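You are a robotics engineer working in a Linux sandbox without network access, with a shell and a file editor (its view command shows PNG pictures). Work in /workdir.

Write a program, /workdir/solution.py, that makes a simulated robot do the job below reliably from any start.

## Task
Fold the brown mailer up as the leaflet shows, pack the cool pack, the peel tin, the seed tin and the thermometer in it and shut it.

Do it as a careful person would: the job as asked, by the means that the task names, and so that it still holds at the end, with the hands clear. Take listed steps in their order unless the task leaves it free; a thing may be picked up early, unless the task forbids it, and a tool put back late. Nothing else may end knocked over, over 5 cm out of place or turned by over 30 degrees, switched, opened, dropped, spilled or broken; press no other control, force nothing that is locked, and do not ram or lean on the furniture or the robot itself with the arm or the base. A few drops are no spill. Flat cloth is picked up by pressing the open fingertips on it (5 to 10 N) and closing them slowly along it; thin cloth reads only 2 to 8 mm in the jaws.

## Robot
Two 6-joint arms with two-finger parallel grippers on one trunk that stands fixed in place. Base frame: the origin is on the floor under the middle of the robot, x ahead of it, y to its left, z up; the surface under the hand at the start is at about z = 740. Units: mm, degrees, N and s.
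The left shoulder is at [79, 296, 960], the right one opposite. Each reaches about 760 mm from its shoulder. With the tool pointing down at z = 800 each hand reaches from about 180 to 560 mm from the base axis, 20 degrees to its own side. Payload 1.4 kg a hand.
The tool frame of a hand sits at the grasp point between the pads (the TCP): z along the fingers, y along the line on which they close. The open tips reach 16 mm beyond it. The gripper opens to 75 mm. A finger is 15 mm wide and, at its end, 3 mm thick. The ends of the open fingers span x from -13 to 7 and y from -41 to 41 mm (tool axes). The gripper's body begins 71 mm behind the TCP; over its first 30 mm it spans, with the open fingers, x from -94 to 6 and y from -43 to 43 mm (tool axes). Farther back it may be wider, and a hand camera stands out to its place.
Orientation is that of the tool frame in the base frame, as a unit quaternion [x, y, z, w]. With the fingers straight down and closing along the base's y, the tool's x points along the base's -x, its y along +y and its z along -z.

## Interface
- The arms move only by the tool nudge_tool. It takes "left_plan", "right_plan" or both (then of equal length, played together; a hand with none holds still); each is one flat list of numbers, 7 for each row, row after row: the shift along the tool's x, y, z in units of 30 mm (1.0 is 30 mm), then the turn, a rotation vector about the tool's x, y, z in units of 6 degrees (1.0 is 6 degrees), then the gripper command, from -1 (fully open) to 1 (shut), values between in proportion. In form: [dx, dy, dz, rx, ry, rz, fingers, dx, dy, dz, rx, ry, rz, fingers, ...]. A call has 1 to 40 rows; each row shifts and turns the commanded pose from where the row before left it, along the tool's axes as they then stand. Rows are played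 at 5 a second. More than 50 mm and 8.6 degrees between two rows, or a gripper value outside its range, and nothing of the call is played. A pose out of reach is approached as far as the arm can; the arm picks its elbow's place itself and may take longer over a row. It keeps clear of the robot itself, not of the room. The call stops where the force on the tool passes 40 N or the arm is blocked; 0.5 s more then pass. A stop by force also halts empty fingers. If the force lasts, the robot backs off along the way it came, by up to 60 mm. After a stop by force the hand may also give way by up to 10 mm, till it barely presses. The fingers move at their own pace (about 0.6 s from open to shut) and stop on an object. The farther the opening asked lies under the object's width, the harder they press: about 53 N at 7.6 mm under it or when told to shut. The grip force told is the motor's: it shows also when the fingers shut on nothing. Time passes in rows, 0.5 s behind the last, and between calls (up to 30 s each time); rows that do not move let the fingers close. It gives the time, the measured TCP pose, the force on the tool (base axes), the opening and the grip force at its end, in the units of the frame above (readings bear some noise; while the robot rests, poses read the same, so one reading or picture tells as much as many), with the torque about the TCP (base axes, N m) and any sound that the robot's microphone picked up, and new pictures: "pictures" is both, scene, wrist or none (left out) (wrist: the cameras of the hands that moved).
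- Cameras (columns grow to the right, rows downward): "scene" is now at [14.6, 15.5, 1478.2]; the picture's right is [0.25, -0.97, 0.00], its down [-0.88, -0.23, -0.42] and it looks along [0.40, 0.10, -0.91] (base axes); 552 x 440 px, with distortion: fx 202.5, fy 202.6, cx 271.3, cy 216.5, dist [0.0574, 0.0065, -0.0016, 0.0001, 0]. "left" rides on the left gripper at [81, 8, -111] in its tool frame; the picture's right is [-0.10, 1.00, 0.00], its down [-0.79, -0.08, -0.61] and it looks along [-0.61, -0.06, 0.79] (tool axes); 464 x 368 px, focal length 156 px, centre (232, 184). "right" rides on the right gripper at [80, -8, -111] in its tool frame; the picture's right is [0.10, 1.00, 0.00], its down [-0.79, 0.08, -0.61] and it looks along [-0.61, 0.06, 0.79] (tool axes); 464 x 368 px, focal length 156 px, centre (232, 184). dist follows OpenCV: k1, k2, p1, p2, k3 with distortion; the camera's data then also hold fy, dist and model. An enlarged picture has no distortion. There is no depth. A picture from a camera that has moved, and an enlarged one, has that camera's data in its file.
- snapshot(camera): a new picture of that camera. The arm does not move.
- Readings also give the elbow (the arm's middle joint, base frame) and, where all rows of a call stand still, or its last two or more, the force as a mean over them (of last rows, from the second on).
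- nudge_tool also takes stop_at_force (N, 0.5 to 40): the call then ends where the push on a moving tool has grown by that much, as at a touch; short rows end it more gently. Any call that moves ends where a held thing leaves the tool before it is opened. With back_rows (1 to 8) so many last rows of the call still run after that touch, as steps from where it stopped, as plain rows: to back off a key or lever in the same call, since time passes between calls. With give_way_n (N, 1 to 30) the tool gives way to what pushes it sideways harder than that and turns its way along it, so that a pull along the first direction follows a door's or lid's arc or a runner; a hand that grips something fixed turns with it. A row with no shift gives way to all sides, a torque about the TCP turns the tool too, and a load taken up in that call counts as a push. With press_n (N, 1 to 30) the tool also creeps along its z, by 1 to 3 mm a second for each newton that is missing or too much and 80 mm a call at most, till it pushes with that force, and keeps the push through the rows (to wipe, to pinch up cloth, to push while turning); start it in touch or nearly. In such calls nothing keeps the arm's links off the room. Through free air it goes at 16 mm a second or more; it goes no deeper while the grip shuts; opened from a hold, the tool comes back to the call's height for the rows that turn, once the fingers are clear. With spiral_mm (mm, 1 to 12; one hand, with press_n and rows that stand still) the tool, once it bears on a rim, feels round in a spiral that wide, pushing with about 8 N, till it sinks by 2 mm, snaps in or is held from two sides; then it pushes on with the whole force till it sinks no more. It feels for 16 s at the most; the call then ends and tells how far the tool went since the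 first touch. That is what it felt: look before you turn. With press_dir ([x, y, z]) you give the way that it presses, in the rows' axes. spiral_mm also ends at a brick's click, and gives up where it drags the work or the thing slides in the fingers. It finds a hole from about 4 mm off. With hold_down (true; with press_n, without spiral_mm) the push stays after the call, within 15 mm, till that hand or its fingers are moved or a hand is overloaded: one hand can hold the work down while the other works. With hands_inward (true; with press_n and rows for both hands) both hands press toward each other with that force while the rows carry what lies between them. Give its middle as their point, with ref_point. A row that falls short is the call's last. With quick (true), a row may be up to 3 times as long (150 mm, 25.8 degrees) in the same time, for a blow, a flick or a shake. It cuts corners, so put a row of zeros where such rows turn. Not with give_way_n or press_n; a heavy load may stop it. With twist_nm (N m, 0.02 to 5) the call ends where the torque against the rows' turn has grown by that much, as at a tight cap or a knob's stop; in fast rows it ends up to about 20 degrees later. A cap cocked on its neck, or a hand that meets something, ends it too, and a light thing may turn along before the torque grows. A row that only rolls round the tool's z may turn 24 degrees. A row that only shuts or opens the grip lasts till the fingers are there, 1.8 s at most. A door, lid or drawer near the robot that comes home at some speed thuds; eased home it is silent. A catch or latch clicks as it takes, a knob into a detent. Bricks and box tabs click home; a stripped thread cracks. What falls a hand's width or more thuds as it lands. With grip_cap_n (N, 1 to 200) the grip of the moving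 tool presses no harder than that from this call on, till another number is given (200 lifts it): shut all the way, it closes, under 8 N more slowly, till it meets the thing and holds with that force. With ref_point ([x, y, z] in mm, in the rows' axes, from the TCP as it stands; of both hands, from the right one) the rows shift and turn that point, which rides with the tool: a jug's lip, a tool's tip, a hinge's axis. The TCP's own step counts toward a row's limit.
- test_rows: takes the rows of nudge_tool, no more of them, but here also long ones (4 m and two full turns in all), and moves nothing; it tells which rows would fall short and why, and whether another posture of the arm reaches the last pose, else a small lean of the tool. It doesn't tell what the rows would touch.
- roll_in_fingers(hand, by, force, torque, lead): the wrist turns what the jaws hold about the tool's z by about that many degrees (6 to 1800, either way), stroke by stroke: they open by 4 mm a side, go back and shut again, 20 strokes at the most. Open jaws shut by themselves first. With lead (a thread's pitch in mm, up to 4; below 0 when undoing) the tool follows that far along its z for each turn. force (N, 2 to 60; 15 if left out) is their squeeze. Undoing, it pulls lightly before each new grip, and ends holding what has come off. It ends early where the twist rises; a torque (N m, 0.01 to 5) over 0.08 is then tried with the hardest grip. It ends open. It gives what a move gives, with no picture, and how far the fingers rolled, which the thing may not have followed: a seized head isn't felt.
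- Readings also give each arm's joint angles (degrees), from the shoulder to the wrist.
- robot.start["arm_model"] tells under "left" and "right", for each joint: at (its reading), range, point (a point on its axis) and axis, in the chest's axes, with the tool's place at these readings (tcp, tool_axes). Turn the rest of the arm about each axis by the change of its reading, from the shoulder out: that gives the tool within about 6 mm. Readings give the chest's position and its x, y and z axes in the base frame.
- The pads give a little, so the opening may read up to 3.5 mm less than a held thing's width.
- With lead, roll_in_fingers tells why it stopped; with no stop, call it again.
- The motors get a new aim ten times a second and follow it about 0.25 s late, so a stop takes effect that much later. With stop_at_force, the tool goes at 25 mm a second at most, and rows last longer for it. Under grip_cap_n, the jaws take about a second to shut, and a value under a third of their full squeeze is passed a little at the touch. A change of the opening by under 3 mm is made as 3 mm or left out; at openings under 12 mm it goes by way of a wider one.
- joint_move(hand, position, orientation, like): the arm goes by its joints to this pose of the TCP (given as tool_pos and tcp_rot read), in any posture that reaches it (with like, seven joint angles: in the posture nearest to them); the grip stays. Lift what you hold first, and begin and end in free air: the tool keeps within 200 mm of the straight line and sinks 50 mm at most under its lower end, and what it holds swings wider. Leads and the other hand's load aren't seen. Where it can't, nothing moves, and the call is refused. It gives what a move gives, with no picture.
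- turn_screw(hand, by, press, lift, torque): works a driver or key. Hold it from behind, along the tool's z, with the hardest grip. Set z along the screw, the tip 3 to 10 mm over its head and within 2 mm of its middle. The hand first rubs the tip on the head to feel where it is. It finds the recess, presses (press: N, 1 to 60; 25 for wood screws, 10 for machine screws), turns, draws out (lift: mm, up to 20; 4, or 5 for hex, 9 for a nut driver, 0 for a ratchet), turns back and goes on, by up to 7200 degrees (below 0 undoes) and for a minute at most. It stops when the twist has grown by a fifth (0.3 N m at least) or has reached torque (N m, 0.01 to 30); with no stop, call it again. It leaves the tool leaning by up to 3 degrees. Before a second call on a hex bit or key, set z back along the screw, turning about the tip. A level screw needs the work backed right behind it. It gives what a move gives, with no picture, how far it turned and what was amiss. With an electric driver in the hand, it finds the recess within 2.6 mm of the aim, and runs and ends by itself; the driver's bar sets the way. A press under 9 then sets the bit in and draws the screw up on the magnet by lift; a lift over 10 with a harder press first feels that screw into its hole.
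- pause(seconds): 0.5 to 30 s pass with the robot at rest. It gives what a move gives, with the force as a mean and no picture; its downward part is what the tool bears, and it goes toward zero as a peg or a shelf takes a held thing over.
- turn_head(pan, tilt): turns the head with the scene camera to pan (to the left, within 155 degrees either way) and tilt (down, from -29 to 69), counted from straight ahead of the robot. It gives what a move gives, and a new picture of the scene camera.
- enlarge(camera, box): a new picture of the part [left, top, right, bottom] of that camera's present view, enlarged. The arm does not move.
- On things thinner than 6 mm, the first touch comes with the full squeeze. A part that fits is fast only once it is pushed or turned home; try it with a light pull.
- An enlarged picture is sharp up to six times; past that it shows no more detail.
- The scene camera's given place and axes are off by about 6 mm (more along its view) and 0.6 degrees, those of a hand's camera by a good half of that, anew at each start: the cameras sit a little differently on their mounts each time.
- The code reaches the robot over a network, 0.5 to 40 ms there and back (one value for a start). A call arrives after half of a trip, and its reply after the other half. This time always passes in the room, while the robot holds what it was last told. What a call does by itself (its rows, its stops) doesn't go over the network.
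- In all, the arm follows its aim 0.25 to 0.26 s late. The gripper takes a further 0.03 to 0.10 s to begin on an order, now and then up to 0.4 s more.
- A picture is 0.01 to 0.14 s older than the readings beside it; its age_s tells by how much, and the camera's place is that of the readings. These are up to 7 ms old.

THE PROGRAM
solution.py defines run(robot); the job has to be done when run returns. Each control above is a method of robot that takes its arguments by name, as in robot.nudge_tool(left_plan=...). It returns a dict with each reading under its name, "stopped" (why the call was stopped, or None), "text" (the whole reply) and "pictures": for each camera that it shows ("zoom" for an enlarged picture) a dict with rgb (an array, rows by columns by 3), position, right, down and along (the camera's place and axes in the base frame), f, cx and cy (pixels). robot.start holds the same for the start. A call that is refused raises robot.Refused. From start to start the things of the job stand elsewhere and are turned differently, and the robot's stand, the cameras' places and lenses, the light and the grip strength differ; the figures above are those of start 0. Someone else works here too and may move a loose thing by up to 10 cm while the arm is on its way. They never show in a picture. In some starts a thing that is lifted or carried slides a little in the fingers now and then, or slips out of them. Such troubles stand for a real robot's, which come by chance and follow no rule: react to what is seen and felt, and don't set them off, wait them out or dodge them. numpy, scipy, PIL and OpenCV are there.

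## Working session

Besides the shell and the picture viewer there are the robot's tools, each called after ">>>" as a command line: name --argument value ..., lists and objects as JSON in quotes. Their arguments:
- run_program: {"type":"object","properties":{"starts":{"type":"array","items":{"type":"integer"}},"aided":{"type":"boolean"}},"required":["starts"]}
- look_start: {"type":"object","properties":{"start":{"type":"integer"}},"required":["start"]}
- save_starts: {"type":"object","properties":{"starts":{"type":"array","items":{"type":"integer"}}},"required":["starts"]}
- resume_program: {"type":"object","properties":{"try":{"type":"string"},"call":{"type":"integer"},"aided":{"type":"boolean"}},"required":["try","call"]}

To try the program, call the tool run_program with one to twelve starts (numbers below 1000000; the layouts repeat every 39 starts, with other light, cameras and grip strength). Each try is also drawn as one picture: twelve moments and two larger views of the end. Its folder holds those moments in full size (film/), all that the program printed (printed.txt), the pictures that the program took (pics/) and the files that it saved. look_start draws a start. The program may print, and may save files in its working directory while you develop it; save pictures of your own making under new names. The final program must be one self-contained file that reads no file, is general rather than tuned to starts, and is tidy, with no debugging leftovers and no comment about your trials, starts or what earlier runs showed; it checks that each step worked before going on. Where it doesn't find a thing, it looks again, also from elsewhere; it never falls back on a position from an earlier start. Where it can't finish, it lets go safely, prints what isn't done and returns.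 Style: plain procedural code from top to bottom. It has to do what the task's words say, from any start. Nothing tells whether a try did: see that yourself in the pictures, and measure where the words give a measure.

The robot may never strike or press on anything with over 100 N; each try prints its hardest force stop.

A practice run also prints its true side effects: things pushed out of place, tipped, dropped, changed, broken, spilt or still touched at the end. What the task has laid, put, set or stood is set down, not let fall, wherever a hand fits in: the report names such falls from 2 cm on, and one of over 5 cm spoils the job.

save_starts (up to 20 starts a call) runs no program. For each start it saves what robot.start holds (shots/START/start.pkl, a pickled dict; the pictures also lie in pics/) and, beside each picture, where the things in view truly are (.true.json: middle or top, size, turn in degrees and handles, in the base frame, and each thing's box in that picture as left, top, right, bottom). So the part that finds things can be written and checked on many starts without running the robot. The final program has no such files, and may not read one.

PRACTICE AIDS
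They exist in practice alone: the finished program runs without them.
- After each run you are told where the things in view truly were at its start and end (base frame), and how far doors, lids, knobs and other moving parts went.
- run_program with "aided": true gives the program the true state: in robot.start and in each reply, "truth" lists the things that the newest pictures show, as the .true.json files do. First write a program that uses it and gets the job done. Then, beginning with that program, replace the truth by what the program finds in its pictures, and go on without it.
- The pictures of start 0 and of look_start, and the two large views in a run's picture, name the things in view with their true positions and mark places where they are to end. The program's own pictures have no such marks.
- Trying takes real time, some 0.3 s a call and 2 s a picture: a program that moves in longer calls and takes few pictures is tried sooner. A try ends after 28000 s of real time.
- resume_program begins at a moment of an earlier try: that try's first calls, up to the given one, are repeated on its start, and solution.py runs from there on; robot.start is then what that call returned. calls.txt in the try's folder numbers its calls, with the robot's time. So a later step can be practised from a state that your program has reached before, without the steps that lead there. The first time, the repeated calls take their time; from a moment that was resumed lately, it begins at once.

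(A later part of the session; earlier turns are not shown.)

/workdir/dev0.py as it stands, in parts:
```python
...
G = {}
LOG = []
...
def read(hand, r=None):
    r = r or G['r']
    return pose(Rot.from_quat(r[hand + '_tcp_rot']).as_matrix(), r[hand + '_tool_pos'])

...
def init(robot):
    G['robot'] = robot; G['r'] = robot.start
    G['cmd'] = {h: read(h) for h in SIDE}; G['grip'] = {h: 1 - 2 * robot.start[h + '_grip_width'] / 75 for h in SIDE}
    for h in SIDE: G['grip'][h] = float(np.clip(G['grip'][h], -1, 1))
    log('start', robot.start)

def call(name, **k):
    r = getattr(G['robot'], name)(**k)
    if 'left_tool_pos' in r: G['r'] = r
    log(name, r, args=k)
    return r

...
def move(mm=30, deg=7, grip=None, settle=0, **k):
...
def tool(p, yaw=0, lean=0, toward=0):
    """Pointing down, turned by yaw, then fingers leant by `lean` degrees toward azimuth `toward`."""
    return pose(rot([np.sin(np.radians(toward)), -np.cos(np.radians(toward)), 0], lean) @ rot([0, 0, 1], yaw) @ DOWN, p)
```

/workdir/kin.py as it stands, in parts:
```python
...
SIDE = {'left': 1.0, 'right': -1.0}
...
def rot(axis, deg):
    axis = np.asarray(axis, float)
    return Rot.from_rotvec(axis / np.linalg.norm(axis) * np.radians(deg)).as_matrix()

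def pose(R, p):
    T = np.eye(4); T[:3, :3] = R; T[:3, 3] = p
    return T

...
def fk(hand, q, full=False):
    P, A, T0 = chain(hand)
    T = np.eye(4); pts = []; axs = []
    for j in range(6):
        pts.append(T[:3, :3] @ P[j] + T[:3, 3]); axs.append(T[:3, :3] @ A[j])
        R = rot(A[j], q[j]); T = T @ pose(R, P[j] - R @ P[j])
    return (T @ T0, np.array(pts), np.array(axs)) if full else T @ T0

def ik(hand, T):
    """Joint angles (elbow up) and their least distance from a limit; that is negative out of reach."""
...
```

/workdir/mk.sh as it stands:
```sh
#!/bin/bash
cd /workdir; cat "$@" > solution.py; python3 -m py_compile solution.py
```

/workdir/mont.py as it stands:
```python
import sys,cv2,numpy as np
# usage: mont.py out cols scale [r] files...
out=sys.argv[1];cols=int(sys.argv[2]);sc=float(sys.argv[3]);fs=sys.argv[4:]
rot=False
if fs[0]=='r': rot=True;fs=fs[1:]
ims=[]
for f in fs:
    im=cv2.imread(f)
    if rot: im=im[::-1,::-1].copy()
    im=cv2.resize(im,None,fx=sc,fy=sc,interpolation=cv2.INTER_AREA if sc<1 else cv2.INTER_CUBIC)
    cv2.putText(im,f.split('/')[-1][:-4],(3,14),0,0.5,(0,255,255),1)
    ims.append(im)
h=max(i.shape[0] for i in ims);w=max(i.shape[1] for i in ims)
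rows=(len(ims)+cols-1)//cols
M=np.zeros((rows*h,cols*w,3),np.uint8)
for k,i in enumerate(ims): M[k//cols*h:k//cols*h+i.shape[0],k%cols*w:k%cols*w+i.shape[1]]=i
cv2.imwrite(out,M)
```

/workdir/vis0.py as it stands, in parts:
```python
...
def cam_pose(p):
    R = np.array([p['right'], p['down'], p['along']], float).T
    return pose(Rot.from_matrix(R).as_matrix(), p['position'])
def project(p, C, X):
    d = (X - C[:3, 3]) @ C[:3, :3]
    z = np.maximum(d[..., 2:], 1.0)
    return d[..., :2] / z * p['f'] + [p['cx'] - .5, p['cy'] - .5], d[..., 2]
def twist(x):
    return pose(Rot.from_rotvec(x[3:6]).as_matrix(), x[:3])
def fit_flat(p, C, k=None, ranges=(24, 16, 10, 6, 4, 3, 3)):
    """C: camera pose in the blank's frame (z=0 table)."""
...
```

>>> run_program --starts '[24]'

```text
start 24: the program ran to its end; ended at 12 s after 10 calls; force stops 0; side effects: none; picture: runs/008_start24/film.png
truly, at the start (base frame, mm): brown mailer middle [415.0, -8.0, 741.0], turned -72.0 degrees; cool pack middle [483.0, 480.0, 749.0], turned -146.0 degrees; brown mailer inside top [419.0, -6.0, 743.0], turned -72.0 degrees; peel tin middle [507.0, 230.0, 749.0], turned -20.0 degrees; seed tin middle [605.0, -152.0, 749.0], turned -138.0 degrees; thermometer middle [508.0, -346.0, 748.0], turned -20.0 degrees; brown mailer right front ear middle [372.0, -143.0, 741.0], turned to -0.0 degrees (shut 90.0, open 0.0); brown mailer left inner wall middle [357.0, 170.0, 741.0], turned to 0.0 degrees (shut 90.0, open 0.0); brown mailer right inner wall middle [474.0, -185.0, 741.0], turned to 0.0 degrees (shut 90.0, open 0.0); brown mailer right wall top middle [464.0, -155.0, 741.0], turned to 0.0 degrees (shut 90.0, open 0.0); brown mailer left wall top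 middle [367.0, 139.0, 741.0], turned to 0.0 degrees (shut 90.0, open 0.0); brown mailer right outer wall middle [454.0, -124.0, 741.0], turned to -0.0 degrees (shut 90.0, open 0.0)
truly, at the end (base frame, mm): brown mailer middle [415.0, -8.0, 741.0], turned -72.0 degrees; cool pack middle [483.0, 480.0, 749.0], turned -146.0 degrees; brown mailer inside top [419.0, -6.0, 743.0], turned -72.0 degrees; peel tin middle [507.0, 230.0, 749.0], turned -20.0 degrees; seed tin middle [605.0, -152.0, 749.0], turned -138.0 degrees; thermometer middle [508.0, -346.0, 748.0], turned -20.0 degrees; brown mailer back wall middle [497.0, 19.0, 741.0], turned to -0.0 degrees (shut 90.0, open 0.0); brown mailer front wall middle [335.0, -34.0, 741.0], turned to 0.0 degrees (shut 90.0, open 0.0); brown mailer right outer wall middle [454.0, -124.0, 741.0], turned to -0.0 degrees (shut 90.0, open 0.0); brown mailer right back ear middle [532.0, -90.0, 741.0], turned to 0.0 degrees (shut 90.0, open 0.0); brown mailer right front ear middle [372.0, -143.0, 741.0], turned to -0.0 degrees (shut 90.0, open 0.0); brown mailer right wall top middle [464.0, -155.0, 741.0], turned to 0.0 degrees (shut 90.0, open 0.0); brown mailer left outer wall middle [377.0, 109.0, 741.0], turned to -0.0 degrees (shut 90.0, open 0.0); brown mailer left back ear middle [459.0, 128.0, 741.0], turned to 0.0 degrees (shut 90.0, open 0.0); brown mailer right inner wall middle [474.0, -185.0, 741.0], turned to 0.0 degrees (shut 90.0, open 0.0); brown mailer left front ear middle [299.0, 75.0, 741.0], turned to -0.0 degrees (shut 90.0, open 0.0)
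truly, parts that move: brown mailer right front ear turns from 90 (shut) to 0 (open) degrees: -0 at the start, -0 to -0 on the way, -0 at the end; brown mailer left inner wall turns from 90 (shut) to 0 (open) degrees: 0 at the start, 0 to 0 on the way, 0 at the end; brown mailer right inner wall turns from 90 (shut) to 0 (open) degrees: 0 at the start, 0 to 0 on the way, 0 at the end; brown mailer right wall top turns from 90 (shut) to 0 (open) degrees: 0 at the start, 0 to 0 on the way, 0 at the end; brown mailer left wall top turns from 90 (shut) to 0 (open) degrees: 0 at the start, 0 to 0 on the way, 0 at the end; brown mailer right outer wall turns from 90 (shut) to 0 (open) degrees: -0 at the start, -0 to -0 on the way, -0 at the end; brown mailer back wall turns from 90 (shut) to 0 (open) degrees: -0 at the start, -0 to -0 on the way, -0 at the end; brown mailer front wall turns from 90 (shut) to 0 (open) degrees: 0 at the start, 0 to 0 on the way, 0 at the end
side (array([ 22. ,  32.8, 108.8, -51.5,  22. ,  51.5]), np.float64(20.035407901695372))
  2 side         l pos [ 431.4  -31.6 1001.9] err [ 1.4 -1.6  1.9] [ 0.1 -0.2  0.4] F [-4.5  2.1  1.6] w 0.0
top (array([ 22.4,  41.1, 112.6, -63.8,  22.4, 141.5]), np.float64(-23.535907915583692))
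top (array([ 22.4,  41.1, 112.6, -63.8,  22.4, 141.5]), np.float64(-23.535907915583692))
side2 (array([  26. ,   32.2,  128.2,  -70.4,   26. , -128.5]), np.float64(-10.464092084416308))
back (array([ 25.5,  22.1, 124. , -56.2,  25.5, -38.5]), np.float64(23.536294321455237))
  5 back         l pos [428.2 -30.2 996.9] err [-1.8 -0.2 -3.1] [ 0.3  1.7 -0.4] F [ 4.6 -1.5 -1.9] w 74.9
```

```bash
cd /workdir; python3 mont.py tmp/m.png 3 1 runs/008*/L*zoom.png
```

```text
(no output)
```

View /workdir/tmp/m.png

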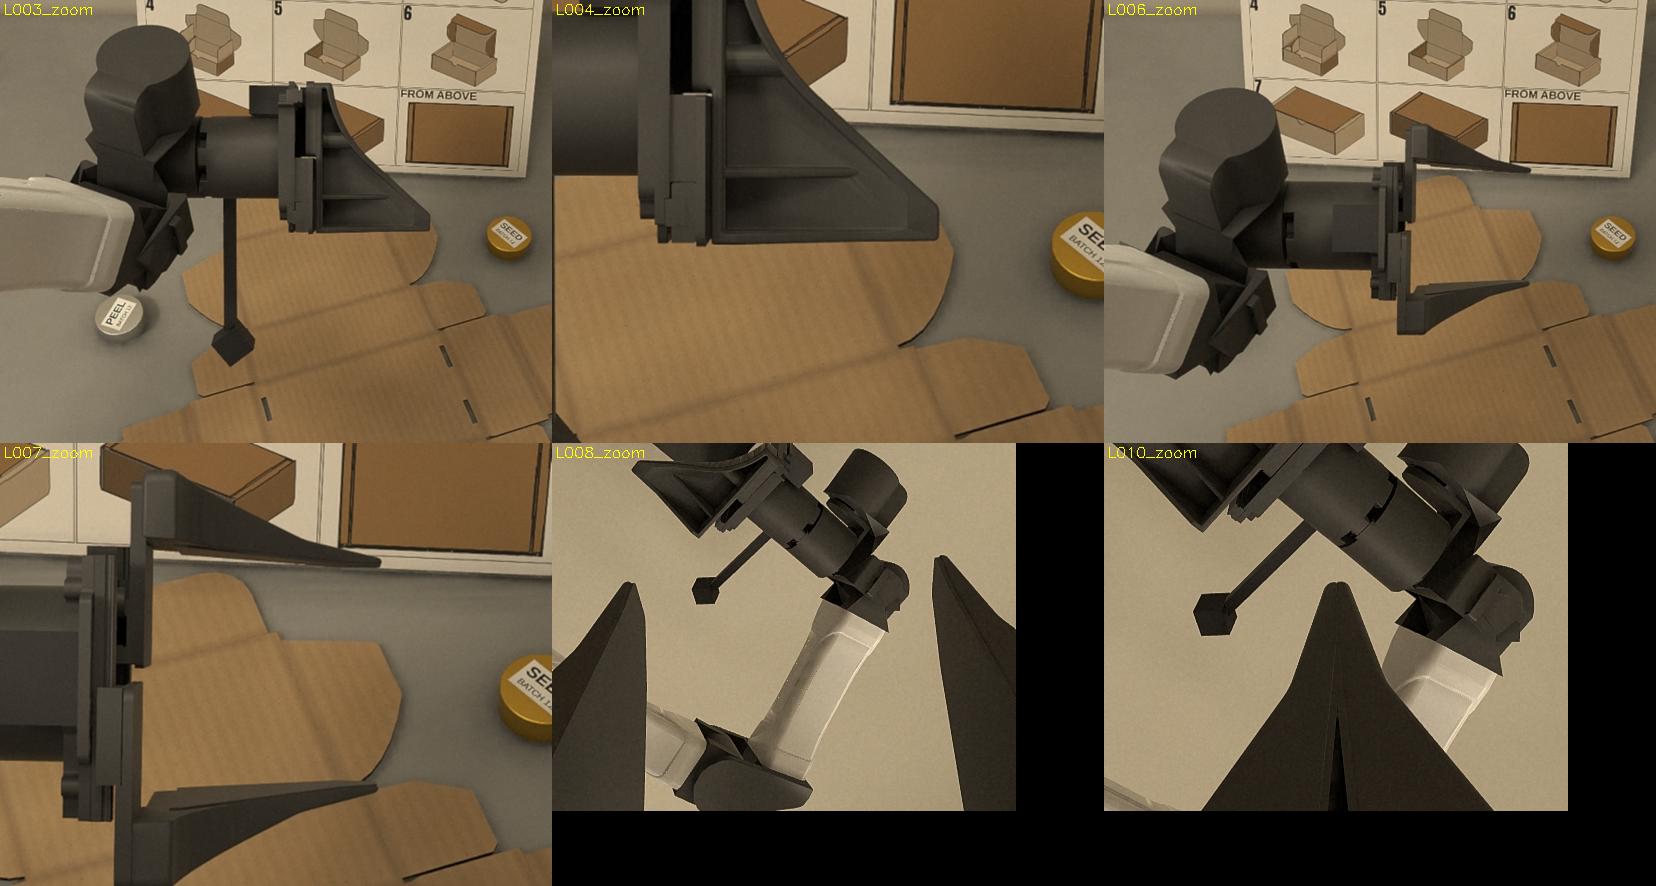

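```bash
cd /workdir; cat > /tmp/tips.py <<'E'
import sys,pickle
exec(open('/workdir/kin.py').read());exec(open('/workdir/vis0.py').read())
np.set_printoptions(precision=2,suppress=True,linewidth=170)
def tip(p,guess,rad):
    im=p['rgb'].astype(float).mean(2)
    x0,y0=np.round(guess).astype(int);w=int(rad)
    sub=im[y0-w:y0+w+1,x0-w:x0+w+1];k=8
    sub=cv2.resize(sub,None,fx=k,fy=k,interpolation=cv2.INTER_CUBIC)
    lo=np.percentile(sub,4);hi=np.median(sub[:k*w//2])
    if hi<lo+35: return None
    n,lab=cv2.connectedComponents((sub<(lo+hi)/2).astype('u1'))
    ids=[i for i in np.unique(lab[-1]) if i]
    if not ids: return None
    m=lab==max(ids,key=lambda i:(lab==i).sum());ys,xs=np.nonzero(m)
    top=ys.min();s=ys<top+k*p['f']/156.5*2
    return np.array([x0-w+(xs[s].mean()+.5)/k-.5,y0-w+top/k-.5])
for h in SIDE:
  A=[];Cs=[]
  for s in range(39):
    d=pickle.load(open(f'shots/{s}/start.pkl','rb'));p=d['pictures'][h]
    T=pose(Rot.from_quat(d[h+'_tcp_rot']).as_matrix(),d[h+'_tool_pos']);C=np.linalg.inv(T)@cam_pose(p)
    Cs.append(np.r_[C[:3,3],Rot.from_matrix(C[:3,:3]).as_rotvec()*100])
    q=[tip(p,project(p,C,np.array([6,y,15.5]))[0],10) for y in(-39,39)]
    if q[0] is None or q[1] is None: continue
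    A.append(np.r_[q[0],q[1]])
  A=np.array(A);m=np.median(A,0);print(h,len(A),m,A.std(0),'sep',np.std(A[:,2]-A[:,0]),np.std(A[:,3]-A[:,1]))
  c=np.mean(Cs,0);print(c,np.std(Cs,0));C=pose(Rot.from_rotvec(c[3:]/100).as_matrix(),c[:3])
  print([project(p,C,np.array([6,y,15.5]))[0] for y in(-39,39)])
  print(A[:8])
E
python3 /tmp/tips.py
```

```text
left 38 [190.2  167.94 274.3  160.81] [2.32 1.88 2.79 2.05] sep 2.483924768571902 0.42305240567823094
[  80.45    7.72 -111.41  -49.6   -54.76  160.18] [0.76 0.56 0.17 0.13 0.14 0.12]
[array([190.21, 167.2 ]), array([273.33, 160.13])]
[[191.24 163.5  276.3  155.75]
 [189.73 165.62 273.7  158.25]
 [191.43 170.12 279.01 162.75]
 [187.2  166.62 273.75 159.88]
 [185.19 168.88 270.44 160.88]
 [192.34 169.25 278.94 161.88]
 [189.94 167.5  273.41 160.75]
 [190.42 167.25 273.12 160.5 ]]
right 39 [189.41 159.75 272.87 167.38] [2.5  1.97 2.38 1.87] sep 2.231600819356429 0.3491972102555089
[  80.48   -7.76 -110.64  -53.37  -48.33  141.55] [0.74 0.65 0.22 0.12 0.14 0.14]
[array([189.53, 160.6 ]), array([272.99, 167.68])]
[[189.01 157.12 272.41 164.  ]
 [189.25 158.75 272.85 165.88]
 [190.83 160.38 274.27 167.5 ]
 [184.23 159.25 271.1  167.  ]
 [192.67 157.62 278.36 164.88]
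 [187.49 156.88 272.64 164.62]
 [186.86 159.38 273.67 166.75]
 [191.75 162.88 272.02 169.62]]
```

```bash
cd /workdir; cat > cal0.py <<'E'
from scipy.optimize import least_squares
TABLE = 740.0
MOUNT = {'left': pose(Rot.from_rotvec([-.496, -.5476, 1.6018]).as_matrix(), [80.45, 7.72, -111.41]),
         'right': pose(Rot.from_rotvec([-.5337, -.4833, 1.4155]).as_matrix(), [80.48, -7.76, -110.64])}
TIPS = np.array([[6, -39, 15.5], [6, 39, 15.5]])
SAG = np.array([0, .02, .13, .55, .7, 1.0])
SPREAD = np.array([1, 1, 1, 2, 2, 2, 3, 3, 3, .35, .35, .35, 1e-3, .04, .1, .3, .4, .5])
ERR = {h: np.zeros(18) for h in SIDE}

def weight_torques(hand, q):
    T, P, A = fk(hand, q, True)
    C = np.array([P[0], (P[1] + P[2]) / 2, (P[2] + P[3]) / 2, P[4], P[5], T[:3, 3] - 100 * T[:3, 2] - 35 * T[:3, 0]])
    m = np.array([0, 1.4, 1.0, .45, .4, .7]) * 9.8e-3
    return np.array([np.cross(m[j:] @ (C[j:] - P[j]), [0, 0, -1]) @ A[j] for j in range(6)])

def joint_error(hand, q, e=None, tau=None):
    e = ERR[hand] if e is None else e
    return e[:6] + (SAG + e[12:18]) * (weight_torques(hand, q) if tau is None else tau)

def mount(hand, e=None):
    e = ERR[hand] if e is None else e
    return MOUNT[hand] @ twist(np.r_[e[6:9], np.radians(e[9:12])])

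def to_true(hand, T):
    q = ik(hand, T)[0]
    return fk(hand, q + joint_error(hand, q))

def to_read(hand, T):
    q = ik(hand, T)[0]
    return fk(hand, q - joint_error(hand, q)) @ np.linalg.inv(fk(hand, q)) @ T

def flat(x, y, yaw):
    return pose(rot([0, 0, 1], yaw), [x, y, TABLE])

def find_tip(p, guess):
    im = cv2.GaussianBlur(p['rgb'].astype(np.float32).mean(2), (0, 0), .8)
    mag = p['f'] / 156.5; w = int(11 * mag)
    x0, y0 = np.round(guess).astype(int); xa, ya = max(x0 - w, 0), max(y0 - w, 0)
    sub = im[ya:y0 + w + 1, xa:x0 + w + 1]
    lo, hi = np.percentile(sub, 4), np.median(sub[:w // 2])
    if hi < lo + 25: return None
    lab = cv2.connectedComponents((sub < (lo + hi) / 2).astype('u1'))[1]
    ids = [i for i in np.unique(lab[-1]) if i]
    if not ids: return None
    ys, xs = np.nonzero(lab == max(ids, key=lambda i: (lab == i).sum()))
    if ys.min() == 0: return None
    return np.array([xa + xs[ys < ys.min() + 2 * mag].mean(), ya + ys.min() - .5])

def solve_cal(views, tips, blank):
    """views: (hand, q, C, info); tips: (hand, p, px)."""
    taus = [weight_torques(v[0], v[1]) for v in views]
    def res(x):
        e = {'left': x[3:21] * SPREAD, 'right': x[21:39] * SPREAD}; B = flat(*(blank + x[:3] * [12, 12, 2])); out = [x]
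        for (h, q, C, W), tau in zip(views, taus):
            E = np.linalg.inv(B @ C) @ fk(h, q + joint_error(h, q, e[h], tau)) @ mount(h, e[h])
            out.append(W @ np.r_[E[:3, 3], Rot.from_matrix(E[:3, :3]).as_rotvec()])
        for h, p, px in tips:
            out.append((project(p, mount(h, e[h]), TIPS)[0] - px).ravel() / (p['f'] / 156.5 * .35))
        return np.concatenate(out)
    s = least_squares(res, np.zeros(39), loss='soft_l1', f_scale=2.5)
    ERR['left'][:] = s.x[3:21] * SPREAD; ERR['right'][:] = s.x[21:39] * SPREAD
    return blank + s.x[:3] * [12, 12, 2], s

def view_weight(cov):
    return np.linalg.inv(np.linalg.cholesky(cov * .6 + np.diag([.5] * 3 + [np.radians(.08)] * 3) ** 2))
E
cat > dev1.py <<'E'
def where(hand):
    return to_true(hand, read(hand))
def tipped(p, *a):
    """tool pose whose fingertip end (tool point 0,0,16) is at p"""
    T = tool(p, *a); T[:3, 3] -= 16 * T[:3, 2]; return T
def tip_of(T):
    return T[:3, 3] + 16 * T[:3, 2]
def go(mm=30, deg=7, **k):
    for h in SIDE:
        if h in k:
            way = k[h] if isinstance(k[h], list) else [k[h]]
            for T in way:
                if ik(h, T)[1] < 1: print('UNREACHABLE', h, T[:3, 3], ik(h, T))
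            k[h] = [to_read(h, T) for T in way]
    return move(mm, deg, **k)
def truth_blank():
    t = [t for t in G['r']['truth'] if t['name'] == 'brown mailer'][0]
    return np.array([t['centre'][0], t['centre'][1], t['yaw']])
def angles(r, tag=''):
    t = [t for t in r['truth'] if t['name'] == 'brown mailer'][0]
    ab = lambda n: ''.join(w[0] for w in n.split()[2:])
    print(f'{len(LOG)-1:3d}', tag, 'box', t['centre'], t['yaw'], t['tilt'], {ab(t['name']): t['now'] for t in r['truth'] if 'now' in t and abs(t['now']) > .5})
def zoom(X, w=60, tag=''):
    p = G['scene']
    d = np.array(X) - p['position']; q = np.array([d @ p['right'], d @ p['down']]) / (d @ p['along']) * p['f'] + [p['cx'], p['cy']]
    r = call('enlarge', camera='scene', box=[q[0] - w, q[1] - w * .797, q[0] + w, q[1] + w * .797])
    if 'truth' in r: angles(r, tag)
    return r
def st(tag, hand, B=None):
    T = where(hand); C = to_true(hand, G['cmd'][hand]); Bi = np.linalg.inv(G['B'])
    print(f"{len(LOG)-1:3d} {tag:10s} {hand[0]} tip", tip_of(Bi @ T), 'cmd', tip_of(Bi @ C), 'F', Bi[:3, :3] @ G['r'][hand + '_contact_force'], 'w', G['r'][hand + '_grip_width'])
def calibrate(blank):
    views = []; tips = []; B = flat(*blank)
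    for h in SIDE:
        s = SIDE[h]; home = G['cmd'][h].copy()
        for i, (dx, dy, z, yaw, lean, tw) in enumerate([(0, 90, 850, -10, 10, -40), (20, 0, 820, -70, 25, -70), (-30, 30, 820, 30, 20, -20), (0, 70, 830, -110, 25, -100), (30, -10, 850, -30, 35, -50)]):
            T = tool([blank[0] + dx, blank[1] + s * dy, z], s * yaw, lean, s * tw)
            r = go(**{h: T}, mm=45, deg=8, pictures='wrist', settle=1, grip=-1)
            p = r['pictures'][h]
            C, good, res, cov = fit_flat(p, np.linalg.inv(B) @ where(h) @ mount(h))
            print('view', h, good.sum(), res[good].std().round(2))
            views.append((h, ik(h, read(h))[0], C, view_weight(cov)))
            if i == 1:
                z = call('enlarge', camera=h, box=[168, 113, 296, 214.5])['pictures']['zoom']
                px = [find_tip(z, g) for g in project(z, MOUNT[h], TIPS)[0]]
                print(px); tips.append((h, z, np.array(px)))
        move(**{h: home}, mm=45, deg=8)
    b, s = solve_cal(views, tips, blank)
    print('blank', b, 'cost', s.cost); print(repr(ERR['left'].round(3).tolist()), repr(ERR['right'].round(3).tolist()))
    return b
E
cat > e3.py <<'E'
def run(robot):
    init(robot)
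    b=truth_blank();print(b)
    b=calibrate(b)
    B=G['B']=flat(*b)
    r=call('turn_head',pan=0,tilt=60);G['scene']=r['pictures']['scene']
    # touch tests
    for h,u in(('left',-40),('right',60)):
        s=SIDE[h];home=G['cmd'][h].copy()
        for lean in (0,30):
            P=lambda z:tipped((B@[u,0,z,1])[:3],-s*40,lean,-s*60)
            go(**{h:P(20)},grip=1,settle=2);st('above',h)
            for z in (8,4,2,0,-2,-4,-7,-10):
                go(**{h:P(z)},mm=4);st('down',h)
            go(**{h:P(40)})
        move(**{h:home})
E
./mk.sh kin.py dev0.py vis0.py cal0.py dev1.py e3.py
```

```text
(no output)
```

>>> run_program --starts '[24]' --aided true

```text
start 24: the program ran to its end; ended at 93 s after 57 calls; force stops 0; side effects: none; picture: runs/009_start24/film.png
truly, at the start (base frame, mm): brown mailer middle [415.0, -8.0, 741.0], turned -72.0 degrees; cool pack middle [483.0, 480.0, 749.0], turned -146.0 degrees; brown mailer inside top [419.0, -6.0, 743.0], turned -72.0 degrees; peel tin middle [507.0, 230.0, 749.0], turned -20.0 degrees; seed tin middle [605.0, -152.0, 749.0], turned -138.0 degrees; thermometer middle [508.0, -346.0, 748.0], turned -20.0 degrees; brown mailer right front ear middle [372.0, -143.0, 741.0], turned to -0.0 degrees (shut 90.0, open 0.0); brown mailer left inner wall middle [357.0, 170.0, 741.0], turned to 0.0 degrees (shut 90.0, open 0.0); brown mailer right inner wall middle [474.0, -185.0, 741.0], turned to 0.0 degrees (shut 90.0, open 0.0); brown mailer right wall top middle [464.0, -155.0, 741.0], turned to 0.0 degrees (shut 90.0, open 0.0); brown mailer left wall top middle [367.0, 139.0, 741.0], turned to 0.0 degrees (shut 90.0, open 0.0); brown mailer right outer wall middle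 [454.0, -124.0, 741.0], turned to -0.0 degrees (shut 90.0, open 0.0)
truly, at the end (base frame, mm): brown mailer middle [416.0, -8.0, 742.0], turned -72.0 degrees; cool pack middle [483.0, 480.0, 749.0], turned -146.0 degrees; brown mailer inside top [420.0, -6.0, 743.0], turned -72.0 degrees; peel tin middle [507.0, 230.0, 749.0], turned -20.0 degrees; seed tin middle [605.0, -152.0, 749.0], turned -138.0 degrees; thermometer middle [508.0, -346.0, 748.0], turned -20.0 degrees; brown mailer right front ear middle [373.0, -143.0, 742.0], turned to 0.0 degrees (shut 90.0, open 0.0); brown mailer right inner wall middle [475.0, -185.0, 742.0], turned to -0.0 degrees (shut 90.0, open 0.0); brown mailer left inner wall middle [357.0, 169.0, 742.0], turned to -0.0 degrees (shut 90.0, open 0.0); brown mailer right wall top middle [465.0, -155.0, 742.0], turned to -0.0 degrees (shut 90.0, open 0.0); brown mailer left wall top middle [367.0, 139.0, 742.0], turned to -0.0 degrees (shut 90.0, open 0.0); brown mailer right outer wall middle [455.0, -124.0, 742.0], turned to 0.0 degrees (shut 90.0, open 0.0)
truly, parts that move: brown mailer right front ear turns from 90 (shut) to 0 (open) degrees: -0 at the start, -0 to -0 on the way, 0 at the end; brown mailer left inner wall turns from 90 (shut) to 0 (open) degrees: 0 at the start, 0 to 0 on the way, -0 at the end; brown mailer right inner wall turns from 90 (shut) to 0 (open) degrees: 0 at the start, 0 to 0 on the way, -0 at the end; brown mailer right wall top turns from 90 (shut) to 0 (open) degrees: 0 at the start, 0 to 0 on the way, -0 at the end; brown mailer left wall top turns from 90 (shut) to 0 (open) degrees: 0 at the start, 0 to 0 on the way, -0 at the end; brown mailer right outer wall turns from 90 (shut) to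 0 (open) degrees: -0 at the start, -0 to -0 on the way, 0 at the end; brown mailer left outer wall turns from 90 (shut) to 0 (open) degrees: -0 at the start, -0 to -0 on the way, 0 at the end; brown mailer left back ear turns from 90 (shut) to 0 (open) degrees: 0 at the start, 0 to 0 on the way, 0 at the end
.3] w 0.0
 23 down       l tip [-38.7  -1.2   1.2] cmd [-40.   0.  -7.] F [ 6.   3.6 13.8] w 0.0
 24 down       l tip [-38.9  -1.4   0.6] cmd [-40.   0. -10.] F [-3.7 -1.9 15.6] w 0.0
 26 above      l tip [-42.5  -1.7  17. ] cmd [-40.   0.  20.] F [ 4.5  2.9 -1.9] w 0.0
 27 down       l tip [-40.8  -0.5   9.2] cmd [-40.   0.   8.] F [ 0.  -1.3  2.7] w 0.0
 28 down       l tip [-40.8  -0.9   5.7] cmd [-40.   0.   4.] F [-1.4 -0.6  5.3] w 0.0
 29 down       l tip [-40.2  -1.8   4.6] cmd [-40.   0.   2.] F [-5.8 -3.2  9.4] w 0.0
 30 down       l tip [-40.1  -2.4   4.1] cmd [-40.   0.   0.] F [-5.  -2.  13.2] w 0.0
 31 down       l tip [-40.1  -2.6   3.8] cmd [-40.   0.  -2.] F [-4.6 -0.6 16.6] w 0.0
 32 down       l tip [-40.   -2.6   3.4] cmd [-40.   0.  -4.] F [-9.5 -4.6 19.9] w 0.0
 33 down       l tip [-40.4  -2.6   2.5] cmd [-40.   0.  -7.] F [-11.5  -4.2  28.2] w 0.0
 34 down       l tip [-41.2  -3.3   0.2] cmd [-40.   0. -10.] F [-11.1  -3.   30.6] w 0.0
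 37 above      r tip [58.6  1.5 20.4] cmd [60.1 -0.1 20. ] F [  1.9 -10.    0.3] w 0.0
 38 down       r tip [59.5 -1.2  9.6] cmd [60.1 -0.1  8. ] F [-0.5 -2.5  2.8] w 0.0
 39 down       r tip [60.  -1.4  4.6] cmd [60.1 -0.1  4. ] F [ 2.6 -8.3  1.7] w 0.0
 40 down       r tip [59.6 -0.3  4.2] cmd [60.1 -0.1  2. ] F [-0.  -1.   1.6] w 0.0
 41 down       r tip [59.9 -0.6  2.3] cmd [60.1 -0.1  0. ] F [-0.8  1.3  6. ] w 0.0
 42 down       r tip [59.3 -0.8  1.8] cmd [60.1 -0.1 -2. ] F [ 1.6 -3.1  7.7] w 0.0
 43 down       r tip [60.1 -0.8  1.5] cmd [60.1 -0.1 -4. ] F [ 1.1 -6.2  9.2] w 0.0
 44 down       r tip [60.1 -1.   1. ] cmd [60.1 -0.1 -7. ] F [-2.1  5.6 15.2] w 0.0
 45 down       r tip [60.4 -1.4  0.3] cmd [ 60.1  -0.1 -10. ] F [-0.1 -3.5 17.1] w 0.0
 47 above      r tip [60.9 -3.8 15.8] cmd [60.  -0.1 20. ] F [-0.9  5.3 -2.7] w 0.0
 48 down       r tip [61.  -2.1  8.7] cmd [60.  -0.1  8. ] F [-1.1 -0.8  2.5] w 0.0
 49 down       r tip [60.6 -2.3  5.5] cmd [60.  -0.1  4. ] F [ 0.8 -1.3  7.8] w 0.0
 50 down       r tip [59.1 -2.8  5. ] cmd [60.  -0.1  2. ] F [ 1.1 -6.4 10.7] w 0.0
 51 down       r tip [58.8 -3.1  4.3] cmd [60.  -0.1 -0. ] F [ 1.6 -2.4 15.6] w 0.0
 52 down       r tip [58.8 -3.1  3.8] cmd [60.  -0.1 -2. ] F [ 3.8 -9.1 20.1] w 0.0
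 53 down       r tip [59.  -3.4  3.2] cmd [60.  -0.1 -4. ] F [  5.3 -10.2  24.1] w 0.0
 54 down       r tip [58.7 -3.5  2.5] cmd [60.  -0.1 -7. ] F [  6.3 -10.4  29.7] w 0.0
 55 down       r tip [58.7 -4.6  0.4] cmd [ 60.   -0.1 -10. ] F [ 6.8 -7.4 30.1] w 0.0
```

```bash
cd /workdir; head -22 runs/009*/printed.txt
```

```text
[415.  -8. -72.]
view left 250 0.29
view left 182 0.2
[array([ 49.3, 181.5]), array([388. , 170.5])]
view left 229 0.25
view left 190 0.22
view left 207 0.28
view right 305 0.27
view right 227 0.31
[array([ 74.7, 180.5]), array([377.2, 208.5])]
view right 228 0.26
view right 245 0.22
view right 223 0.29
blank [416.3 -13.9 -72.4] cost 132.25882129616676
[0.853, 0.404, -1.468, 0.031, 0.324, -2.961, -0.853, 1.776, 3.206, 0.414, 0.455, -0.457, -0.0, -0.002, -0.053, -0.106, 0.137, 0.054] [-0.37, 0.602, -0.931, 1.527, 2.098, -1.016, 0.003, -0.94, 0.33, 0.444, 0.45, -0.092, 0.0, -0.017, -0.061, -0.115, 0.053, 0.062]
 16 above      l tip [-37.7  -1.2  20.7] cmd [-40.   0.  20.] F [-7.6 -4.9  1.2] w 0.0
 17 down       l tip [-38.5  -1.7  10.6] cmd [-40.   0.   8.] F [-0.1 -0.7  2.7] w 0.0
 18 down       l tip [-39.   -1.5   7.1] cmd [-40.   0.   4.] F [-1.5 -1.5  2.9] w 0.0
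 19 down       l tip [-38.7  -1.3   4.3] cmd [-40.   0.   2.] F [-1.3 -1.3  2. ] w 0.0
 20 down       l tip [-38.2  -1.9   2.6] cmd [-40.   0.   0.] F [-0.1  0.   2.4] w 0.0
 21 down       l tip [-38.4  -1.5   2.3] cmd [-40.   0.  -2.] F [3.7 3.2 5.6] w 0.0
 22 down       l tip [-38.7  -1.1   1.8] cmd [-40.   0.  -4.] F [4.8 2.9 8.3] w 0.0
```

```bash
cd /workdir; python3 mont.py tmp/m.png 2 1 runs/009*/L*zoom.png
```

```text
(no output)
```

View /workdir/tmp/m.png

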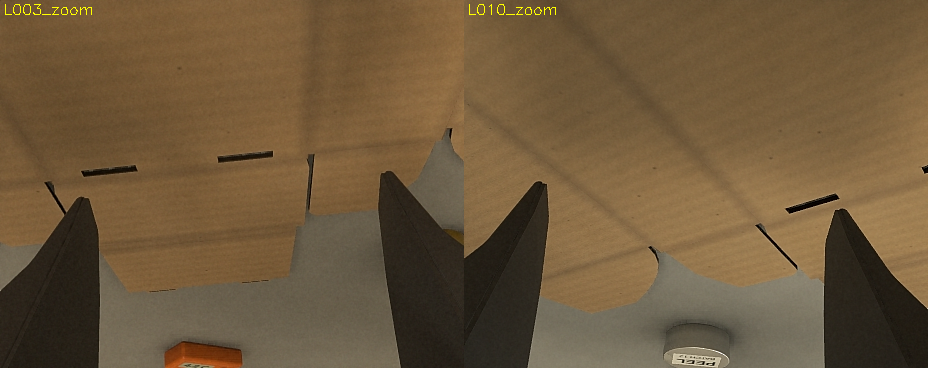

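```bash
cd /workdir; python3 - <<'E'
s=open('dev1.py').read()
s=s.replace("s = SIDE[h]; home = G['cmd'][h].copy()\n","s = SIDE[h]; home = G['cmd'][h].copy(); zs = []\n")
s=s.replace("""            if i == 1:
                z = call('enlarge', camera=h, box=[168, 113, 296, 214.5])['pictures']['zoom']
                px = [find_tip(z, g) for g in project(z, MOUNT[h], TIPS)[0]]
                print(px); tips.append((h, z, np.array(px)))
""","""            if i in (1, 2, 3):
                z = call('enlarge', camera=h, box=[168, 113, 296, 214.5])['pictures']['zoom']; zs.append(z['rgb'])
        z['rgb'] = np.max(zs, 0)
        px = [find_tip(z, g) for g in project(z, MOUNT[h], TIPS)[0]]
        print(px); tips.append((h, z, np.array(px)))
""")
s=s.replace("    print('blank', b,","    pickle.dump((views, tips, blank), open('cal.pkl', 'wb'))\n    print('blank', b,")
s+='''
def axes(z, x=None, y=None):
    z = np.array(z, float); z /= np.linalg.norm(z)
    if x is None: x = np.cross(y, z)
    x = np.array(x, float); x -= z * (x @ z); x /= np.linalg.norm(x)
    return np.array([x, np.cross(z, x), z]).T
def at(R, p, point=(0, 0, 16)):
    """pose in the box frame -> base frame; tool point `point` is at p"""
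    return G['B'] @ pose(R, np.array(p, float) - R @ np.array(point, float))
def sn(a): return np.sin(np.radians(a))
def cs(a): return np.cos(np.radians(a))
'''
open('dev1.py','w').write(s)
E
cat > e4.py <<'E'
def run(robot):
    init(robot)
    b=truth_blank();print(b)
    b=calibrate(b)
    B=G['B']=flat(*b)
    r=call('turn_head',pan=0,tilt=60);G['scene']=r['pictures']['scene']
    RL=axes([sn(30),0,-cs(30)],x=[0,-1,0])
    go(left=at(RL,[-55,20,30]),grip=1);go(left=at(RL,[-55,20,-1]),mm=10);st('hold','left')
    RR=axes([0,sn(25),-cs(25)],x=[1,0,0])
    print(RR)
    pad=(0,-37.5,16) if RR[1,1]>0 else (0,37.5,16)
    P=lambda v,z:at(RR,[60,v,z],pad)
    go(right=P(-124,30),grip=-1);go(right=P(-124,-0.5),mm=6,pictures='wrist');st('down','right')
    go(right=P(-111,-0.5),mm=4,pictures='wrist');st('edge','right');zoom(B[:3,3],50)
    for a in (10,20,35,50,70,90):
        go(right=P(-56.5-54*cs(a),54*sn(a)-.5),mm=4,pictures='wrist');st(f'a{a}','right');zoom(B[:3,3],50)
    for a in (90,110,130,150):
        go(right=[P(-56.5-48*cs(c),48*sn(c)) for c in (a-20,a-10,a)],mm=8);st(f'a{a}','right');zoom(B[:3,3],50,'pushed')
        go(right=[P(-56.5-48*cs(c),48*sn(c)) for c in range(a,10,-10)],mm=8);zoom(B[:3,3],50,'released')
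        go(right=[P(-56.5-48*cs(c),48*sn(c)) for c in range(20,a,10)],mm=8)
E
./mk.sh kin.py dev0.py vis0.py cal0.py dev1.py e4.py
```

```text
(no output)
```

>>> run_program --starts '[24]' --aided true

```text
start 24: the program crashed; ended at 17 s after 8 calls; force stops 0; side effects: none; picture: runs/010_start24/film.png
truly, at the start (base frame, mm): brown mailer middle [415.0, -8.0, 741.0], turned -72.0 degrees; cool pack middle [483.0, 480.0, 749.0], turned -146.0 degrees; brown mailer inside top [419.0, -6.0, 743.0], turned -72.0 degrees; peel tin middle [507.0, 230.0, 749.0], turned -20.0 degrees; seed tin middle [605.0, -152.0, 749.0], turned -138.0 degrees; thermometer middle [508.0, -346.0, 748.0], turned -20.0 degrees; brown mailer right front ear middle [372.0, -143.0, 741.0], turned to -0.0 degrees (shut 90.0, open 0.0); brown mailer left inner wall middle [357.0, 170.0, 741.0], turned to 0.0 degrees (shut 90.0, open 0.0); brown mailer right inner wall middle [474.0, -185.0, 741.0], turned to 0.0 degrees (shut 90.0, open 0.0); brown mailer right wall top middle [464.0, -155.0, 741.0], turned to 0.0 degrees (shut 90.0, open 0.0); brown mailer left wall top middle [367.0, 139.0, 741.0], turned to 0.0 degrees (shut 90.0, open 0.0); brown mailer right outer wall middle [454.0, -124.0, 741.0], turned to -0.0 degrees (shut 90.0, open 0.0)
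truly, at the end (base frame, mm): brown mailer middle [415.0, -8.0, 741.0], turned -72.0 degrees; brown mailer inside top [419.0, -6.0, 743.0], turned -72.0 degrees; peel tin middle [507.0, 230.0, 749.0], turned -20.0 degrees; seed tin middle [605.0, -152.0, 749.0], turned -138.0 degrees; thermometer middle [508.0, -346.0, 748.0], turned -20.0 degrees; brown mailer back wall middle [497.0, 19.0, 741.0], turned to -0.0 degrees (shut 90.0, open 0.0); brown mailer right outer wall middle [454.0, -124.0, 741.0], turned to -0.0 degrees (shut 90.0, open 0.0); brown mailer right back ear middle [532.0, -90.0, 741.0], turned to 0.0 degrees (shut 90.0, open 0.0); brown mailer front wall middle [335.0, -34.0, 741.0], turned to 0.0 degrees (shut 90.0, open 0.0); brown mailer right wall top middle [464.0, -155.0, 741.0], turned to 0.0 degrees (shut 90.0, open 0.0); brown mailer lid middle [576.0, 46.0, 741.0], turned to -0.0 degrees (shut 90.0, open 0.0); brown mailer right front ear middle [372.0, -143.0, 741.0], turned to -0.0 degrees (shut 90.0, open 0.0); brown mailer left outer wall middle [377.0, 109.0, 741.0], turned to -0.0 degrees (shut 90.0, open 0.0); brown mailer left back ear middle [459.0, 128.0, 741.0], turned to 0.0 degrees (shut 90.0, open 0.0); brown mailer right lid wing middle [610.0, -52.0, 741.0], turned to 0.0 degrees (shut 90.0, open 0.0); brown mailer right inner wall middle [474.0, -185.0, 741.0], turned to 0.0 degrees (shut 90.0, open 0.0)
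truly, parts that move: brown mailer right front ear turns from 90 (shut) to 0 (open) degrees: -0 at the start, -0 to -0 on the way, -0 at the end; brown mailer left inner wall turns from 90 (shut) to 0 (open) degrees: 0 at the start, 0 to 0 on the way, 0 at the end; brown mailer right inner wall turns from 90 (shut) to 0 (open) degrees: 0 at the start, 0 to 0 on the way, 0 at the end; brown mailer right wall top turns from 90 (shut) to 0 (open) degrees: 0 at the start, 0 to 0 on the way, 0 at the end; brown mailer left wall top turns from 90 (shut) to 0 (open) degrees: 0 at the start, 0 to 0 on the way, 0 at the end; brown mailer right outer wall turns from 90 (shut) to 0 (open) degrees: -0 at the start, -0 to -0 on the way, -0 at the end; brown mailer left outer wall turns from 90 (shut) to 0 (open) degrees: -0 at the start, -0 to -0 on the way, -0 at the end; brown mailer left back ear turns from 90 (shut) to 0 (open) degrees: 0 at the start, 0 to 0 on the way, 0 at the end
[415.  -8. -72.]
view left 250 0.29
view left 181 0.22
view left 227 0.26
view left 191 0.21
view left 206 0.27
Traceback (most recent call last):
  File "solution.py", line 316, in run
    b=calibrate(b)
  File "solution.py", line 294, in calibrate
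    z['rgb'] = np.max(zs, 0)
    ~^^^^^^^
TypeError: 'int' object does not support item assignment
```

```bash
cd /workdir; grep -v ^view runs/010*/printed.txt | head -16; python3 mont.py tmp/m.png 4 0.75 $(ls runs/010*/L*zoom.png | tail -n +7 | head -12)
```

```text
[415.  -8. -72.]
Traceback (most recent call last):
  File "solution.py", line 316, in run
    b=calibrate(b)
  File "solution.py", line 294, in calibrate
    z['rgb'] = np.max(zs, 0)
    ~^^^^^^^
TypeError: 'int' object does not support item assignmentTraceback (most recent call last):
  File "/workdir/mont.py", line 5, in <module>
    if fs[0]=='r': rot=True;fs=fs[1:]
       ~~^^^
IndexError: list index out of range
```

View /workdir/tmp/m.png

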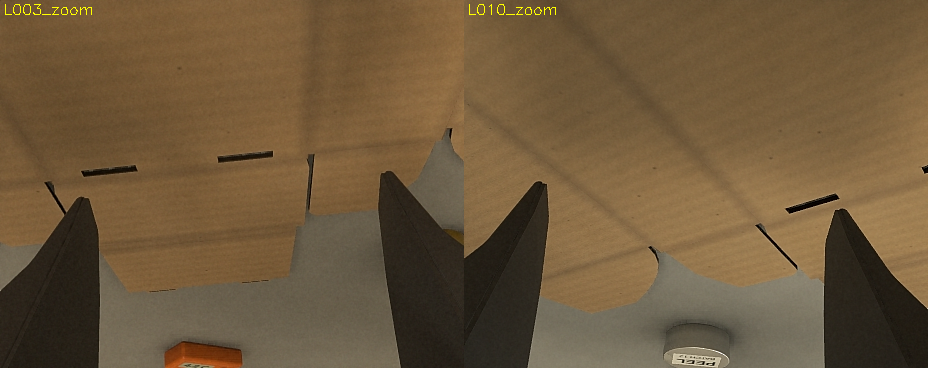

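```bash
cd /workdir; sed -i "s/(dx, dy, z, yaw/(dx, dy, hz, yaw/; s/s \* dy, z\]/s * dy, hz]/" dev1.py; ./mk.sh kin.py dev0.py vis0.py cal0.py dev1.py e4.py
```

```text
(no output)
```

>>> run_program --starts '[24]' --aided true

```text
start 24: the program ran to its end; ended at 108 s after 57 calls; force stops 0; side effects: post box is still touched; picture: runs/011_start24/film.png
truly, at the start (base frame, mm): brown mailer middle [415.0, -8.0, 741.0], turned -72.0 degrees; cool pack middle [483.0, 480.0, 749.0], turned -146.0 degrees; brown mailer inside top [419.0, -6.0, 743.0], turned -72.0 degrees; peel tin middle [507.0, 230.0, 749.0], turned -20.0 degrees; seed tin middle [605.0, -152.0, 749.0], turned -138.0 degrees; thermometer middle [508.0, -346.0, 748.0], turned -20.0 degrees; brown mailer right front ear middle [372.0, -143.0, 741.0], turned to -0.0 degrees (shut 90.0, open 0.0); brown mailer left inner wall middle [357.0, 170.0, 741.0], turned to 0.0 degrees (shut 90.0, open 0.0); brown mailer right inner wall middle [474.0, -185.0, 741.0], turned to 0.0 degrees (shut 90.0, open 0.0); brown mailer right wall top middle [464.0, -155.0, 741.0], turned to 0.0 degrees (shut 90.0, open 0.0); brown mailer left wall top middle [367.0, 139.0, 741.0], turned to 0.0 degrees (shut 90.0, open 0.0); brown mailer right outer wall middle [454.0, -124.0, 741.0], turned to -0.0 degrees (shut 90.0, open 0.0)
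truly, at the end (base frame, mm): brown mailer middle [416.0, -9.0, 741.0], turned -72.0 degrees; brown mailer inside top [420.0, -8.0, 743.0], turned -72.0 degrees; peel tin middle [507.0, 230.0, 749.0], turned -20.0 degrees; seed tin middle [605.0, -152.0, 749.0], turned -138.0 degrees; thermometer middle [508.0, -346.0, 748.0], turned -20.0 degrees; brown mailer left outer wall middle [377.0, 107.0, 741.0], turned to 0.0 degrees (shut 90.0, open 0.0); brown mailer left back ear middle [460.0, 126.0, 741.0], turned to 0.0 degrees (shut 90.0, open 0.0); brown mailer right outer wall middle [455.0, -126.0, 742.0], turned to 0.0 degrees (shut 90.0, open 0.0); brown mailer left wall top middle [367.0, 137.0, 742.0], turned to -0.0 degrees (shut 90.0, open 0.0); brown mailer back wall middle [497.0, 18.0, 741.0], turned to 0.0 degrees (shut 90.0, open 0.0); brown mailer right back ear middle [532.0, -92.0, 742.0], turned to 0.0 degrees (shut 90.0, open 0.0); brown mailer right wall top middle [465.0, -156.0, 742.0], turned to -0.0 degrees (shut 90.0, open 0.0); brown mailer left front ear middle [300.0, 73.0, 742.0], turned to 0.0 degrees (shut 90.0, open 0.0); brown mailer front wall middle [335.0, -36.0, 742.0], turned to 0.0 degrees (shut 90.0, open 0.0); brown mailer right front ear middle [373.0, -145.0, 742.0], turned to -0.0 degrees (shut 90.0, open 0.0); brown mailer left inner wall middle [357.0, 168.0, 742.0], turned to -0.0 degrees (shut 90.0, open 0.0)
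truly, parts that move: brown mailer right front ear turns from 90 (shut) to 0 (open) degrees: -0 at the start, -0 to -0 on the way, -0 at the end; brown mailer left inner wall turns from 90 (shut) to 0 (open) degrees: 0 at the start, 0 to 0 on the way, -0 at the end; brown mailer right inner wall turns from 90 (shut) to 0 (open) degrees: 0 at the start, 0 to 0 on the way, 0 at the end; brown mailer right wall top turns from 90 (shut) to 0 (open) degrees: 0 at the start, 0 to 0 on the way, -0 at the end; brown mailer left wall top turns from 90 (shut) to 0 (open) degrees: 0 at the start, 0 to 0 on the way, -0 at the end; brown mailer right outer wall turns from 90 (shut) to 0 (open) degrees: -0 at the start, -0 to -0 on the way, 0 at the end; brown mailer left outer wall turns from 90 (shut) to 0 (open) degrees: -0 at the start, -0 to -0 on the way, 0 at the end; brown mailer left back ear turns from 90 (shut) to 0 (open) degrees: 0 at the start, 0 to 0 on the way, 0 at the end
72.]
view left 251 0.29
view left 182 0.22
view left 228 0.28
view left 190 0.21
view left 206 0.28
[array([ 81.6, 196.5]), array([388.2, 170.5])]
view right 307 0.29
view right 218 0.21
view right 228 0.31
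view right 248 0.25
view right 226 0.3
[array([ 74.6, 180.5]), array([377.2, 208.5])]
blank [415.5 -11.5 -72.2] cost 67.82566190142987
[0.574, 0.103, -0.956, -0.084, 0.263, -2.429, -1.066, 0.931, 2.448, 0.356, 0.209, 0.017, 0.0, -0.001, -0.064, -0.116, -0.045, 0.039] [-0.044, 0.787, -1.159, 1.537, 2.023, -0.943, 0.255, -0.769, -0.025, 0.518, 0.372, -0.116, -0.0, -0.015, -0.068, -0.097, 0.084, 0.109]
 21 hold       l tip [-55.3  17.7   2.5] cmd [-55.  20.  -1.] F [-2.4  0.6  5.5] w 0.0
[[ 1.   0.   0. ]
 [ 0.  -0.9  0.4]
 [ 0.  -0.4 -0.9]]
 23 down       r tip [ 61.7 -93.3  17.8] cmd [ 60.1 -90.1  15.3] F [-1.4 -3.4 14.3] w 74.9
 24 edge       r tip [ 62.9 -91.7  15.2] cmd [ 60.1 -77.1  15.3] F [ -3.8 -14.4  31.9] w 74.9
 25  box [416.0, -9.0, 741.0] -72.0 0 {}
 26 a10        r tip [ 60.1 -82.   20.5] cmd [ 60.1 -75.8  24.7] F [-1.1 -0.3 -1.5] w 74.9
 27  box [416.0, -9.0, 741.0] -72.0 0 {}
 28 a20        r tip [ 57.5 -73.3  31.9] cmd [ 60.1 -73.3  33.8] F [-0.9  0.1 -3.9] w 74.9
 29  box [416.0, -9.0, 741.0] -72.0 0 {}
 30 a35        r tip [ 58.8 -65.8  44.5] cmd [ 60.1 -66.8  46.3] F [-1.1 -0.7 -4.3] w 74.9
 31  box [416.0, -9.0, 741.0] -72.0 0 {}
 32 a50        r tip [ 59.2 -56.3  55.1] cmd [ 60.1 -57.3  56.7] F [ 0.2 -0.2 -3.7] w 74.9
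 33  box [416.0, -9.0, 741.0] -72.0 0 {}
 34 a70        r tip [ 60.  -39.2  68.9] cmd [ 60.1 -41.1  66.1] F [ 2.2 -4.5  0.9] w 74.9
 35  box [416.0, -9.0, 741.0] -72.0 0 {}
 36 a90        r tip [ 60.  -20.8  72.2] cmd [ 60.1 -22.6  69.3] F [ 2.1 -4.6  0.3] w 74.9
 37  box [416.0, -9.0, 741.0] -72.0 0 {}
 38 a90        r tip [ 60.  -21.3  65.4] cmd [ 60.1 -22.6  63.8] F [ 1.9 -4.9 -0.5] w 74.9
 39 pushed box [416.0, -9.0, 741.0] -72.0 0 {}
 41 released box [416.0, -9.0, 741.0] -72.0 0 {}
 43 a110       r tip [60.7 -4.8 63.5] cmd [60.1 -6.2 60.9] F [ 2.2 -5.5  1. ] w 74.9
 44 pushed box [416.0, -9.0, 741.0] -72.0 0 {}
 46 released box [416.0, -9.0, 741.0] -72.0 0 {}
 48 a130       r tip [60.6  9.8 54. ] cmd [60.1  8.3 52.6] F [ 2.8 -6.4  1.6] w 74.9
 49 pushed box [416.0, -9.0, 741.0] -72.0 0 {}
 51 released box [416.0, -9.0, 741.0] -72.0 0 {}
 53 a150       r tip [61.3 17.  40.7] cmd [60.1 19.  39.8] F [ 1.  -6.5  2.1] w 74.9
 54 pushed box [416.0, -9.0, 741.0] -72.0 0 {}
 56 released box [416.0, -9.0, 741.0] -72.0 0 {}
```

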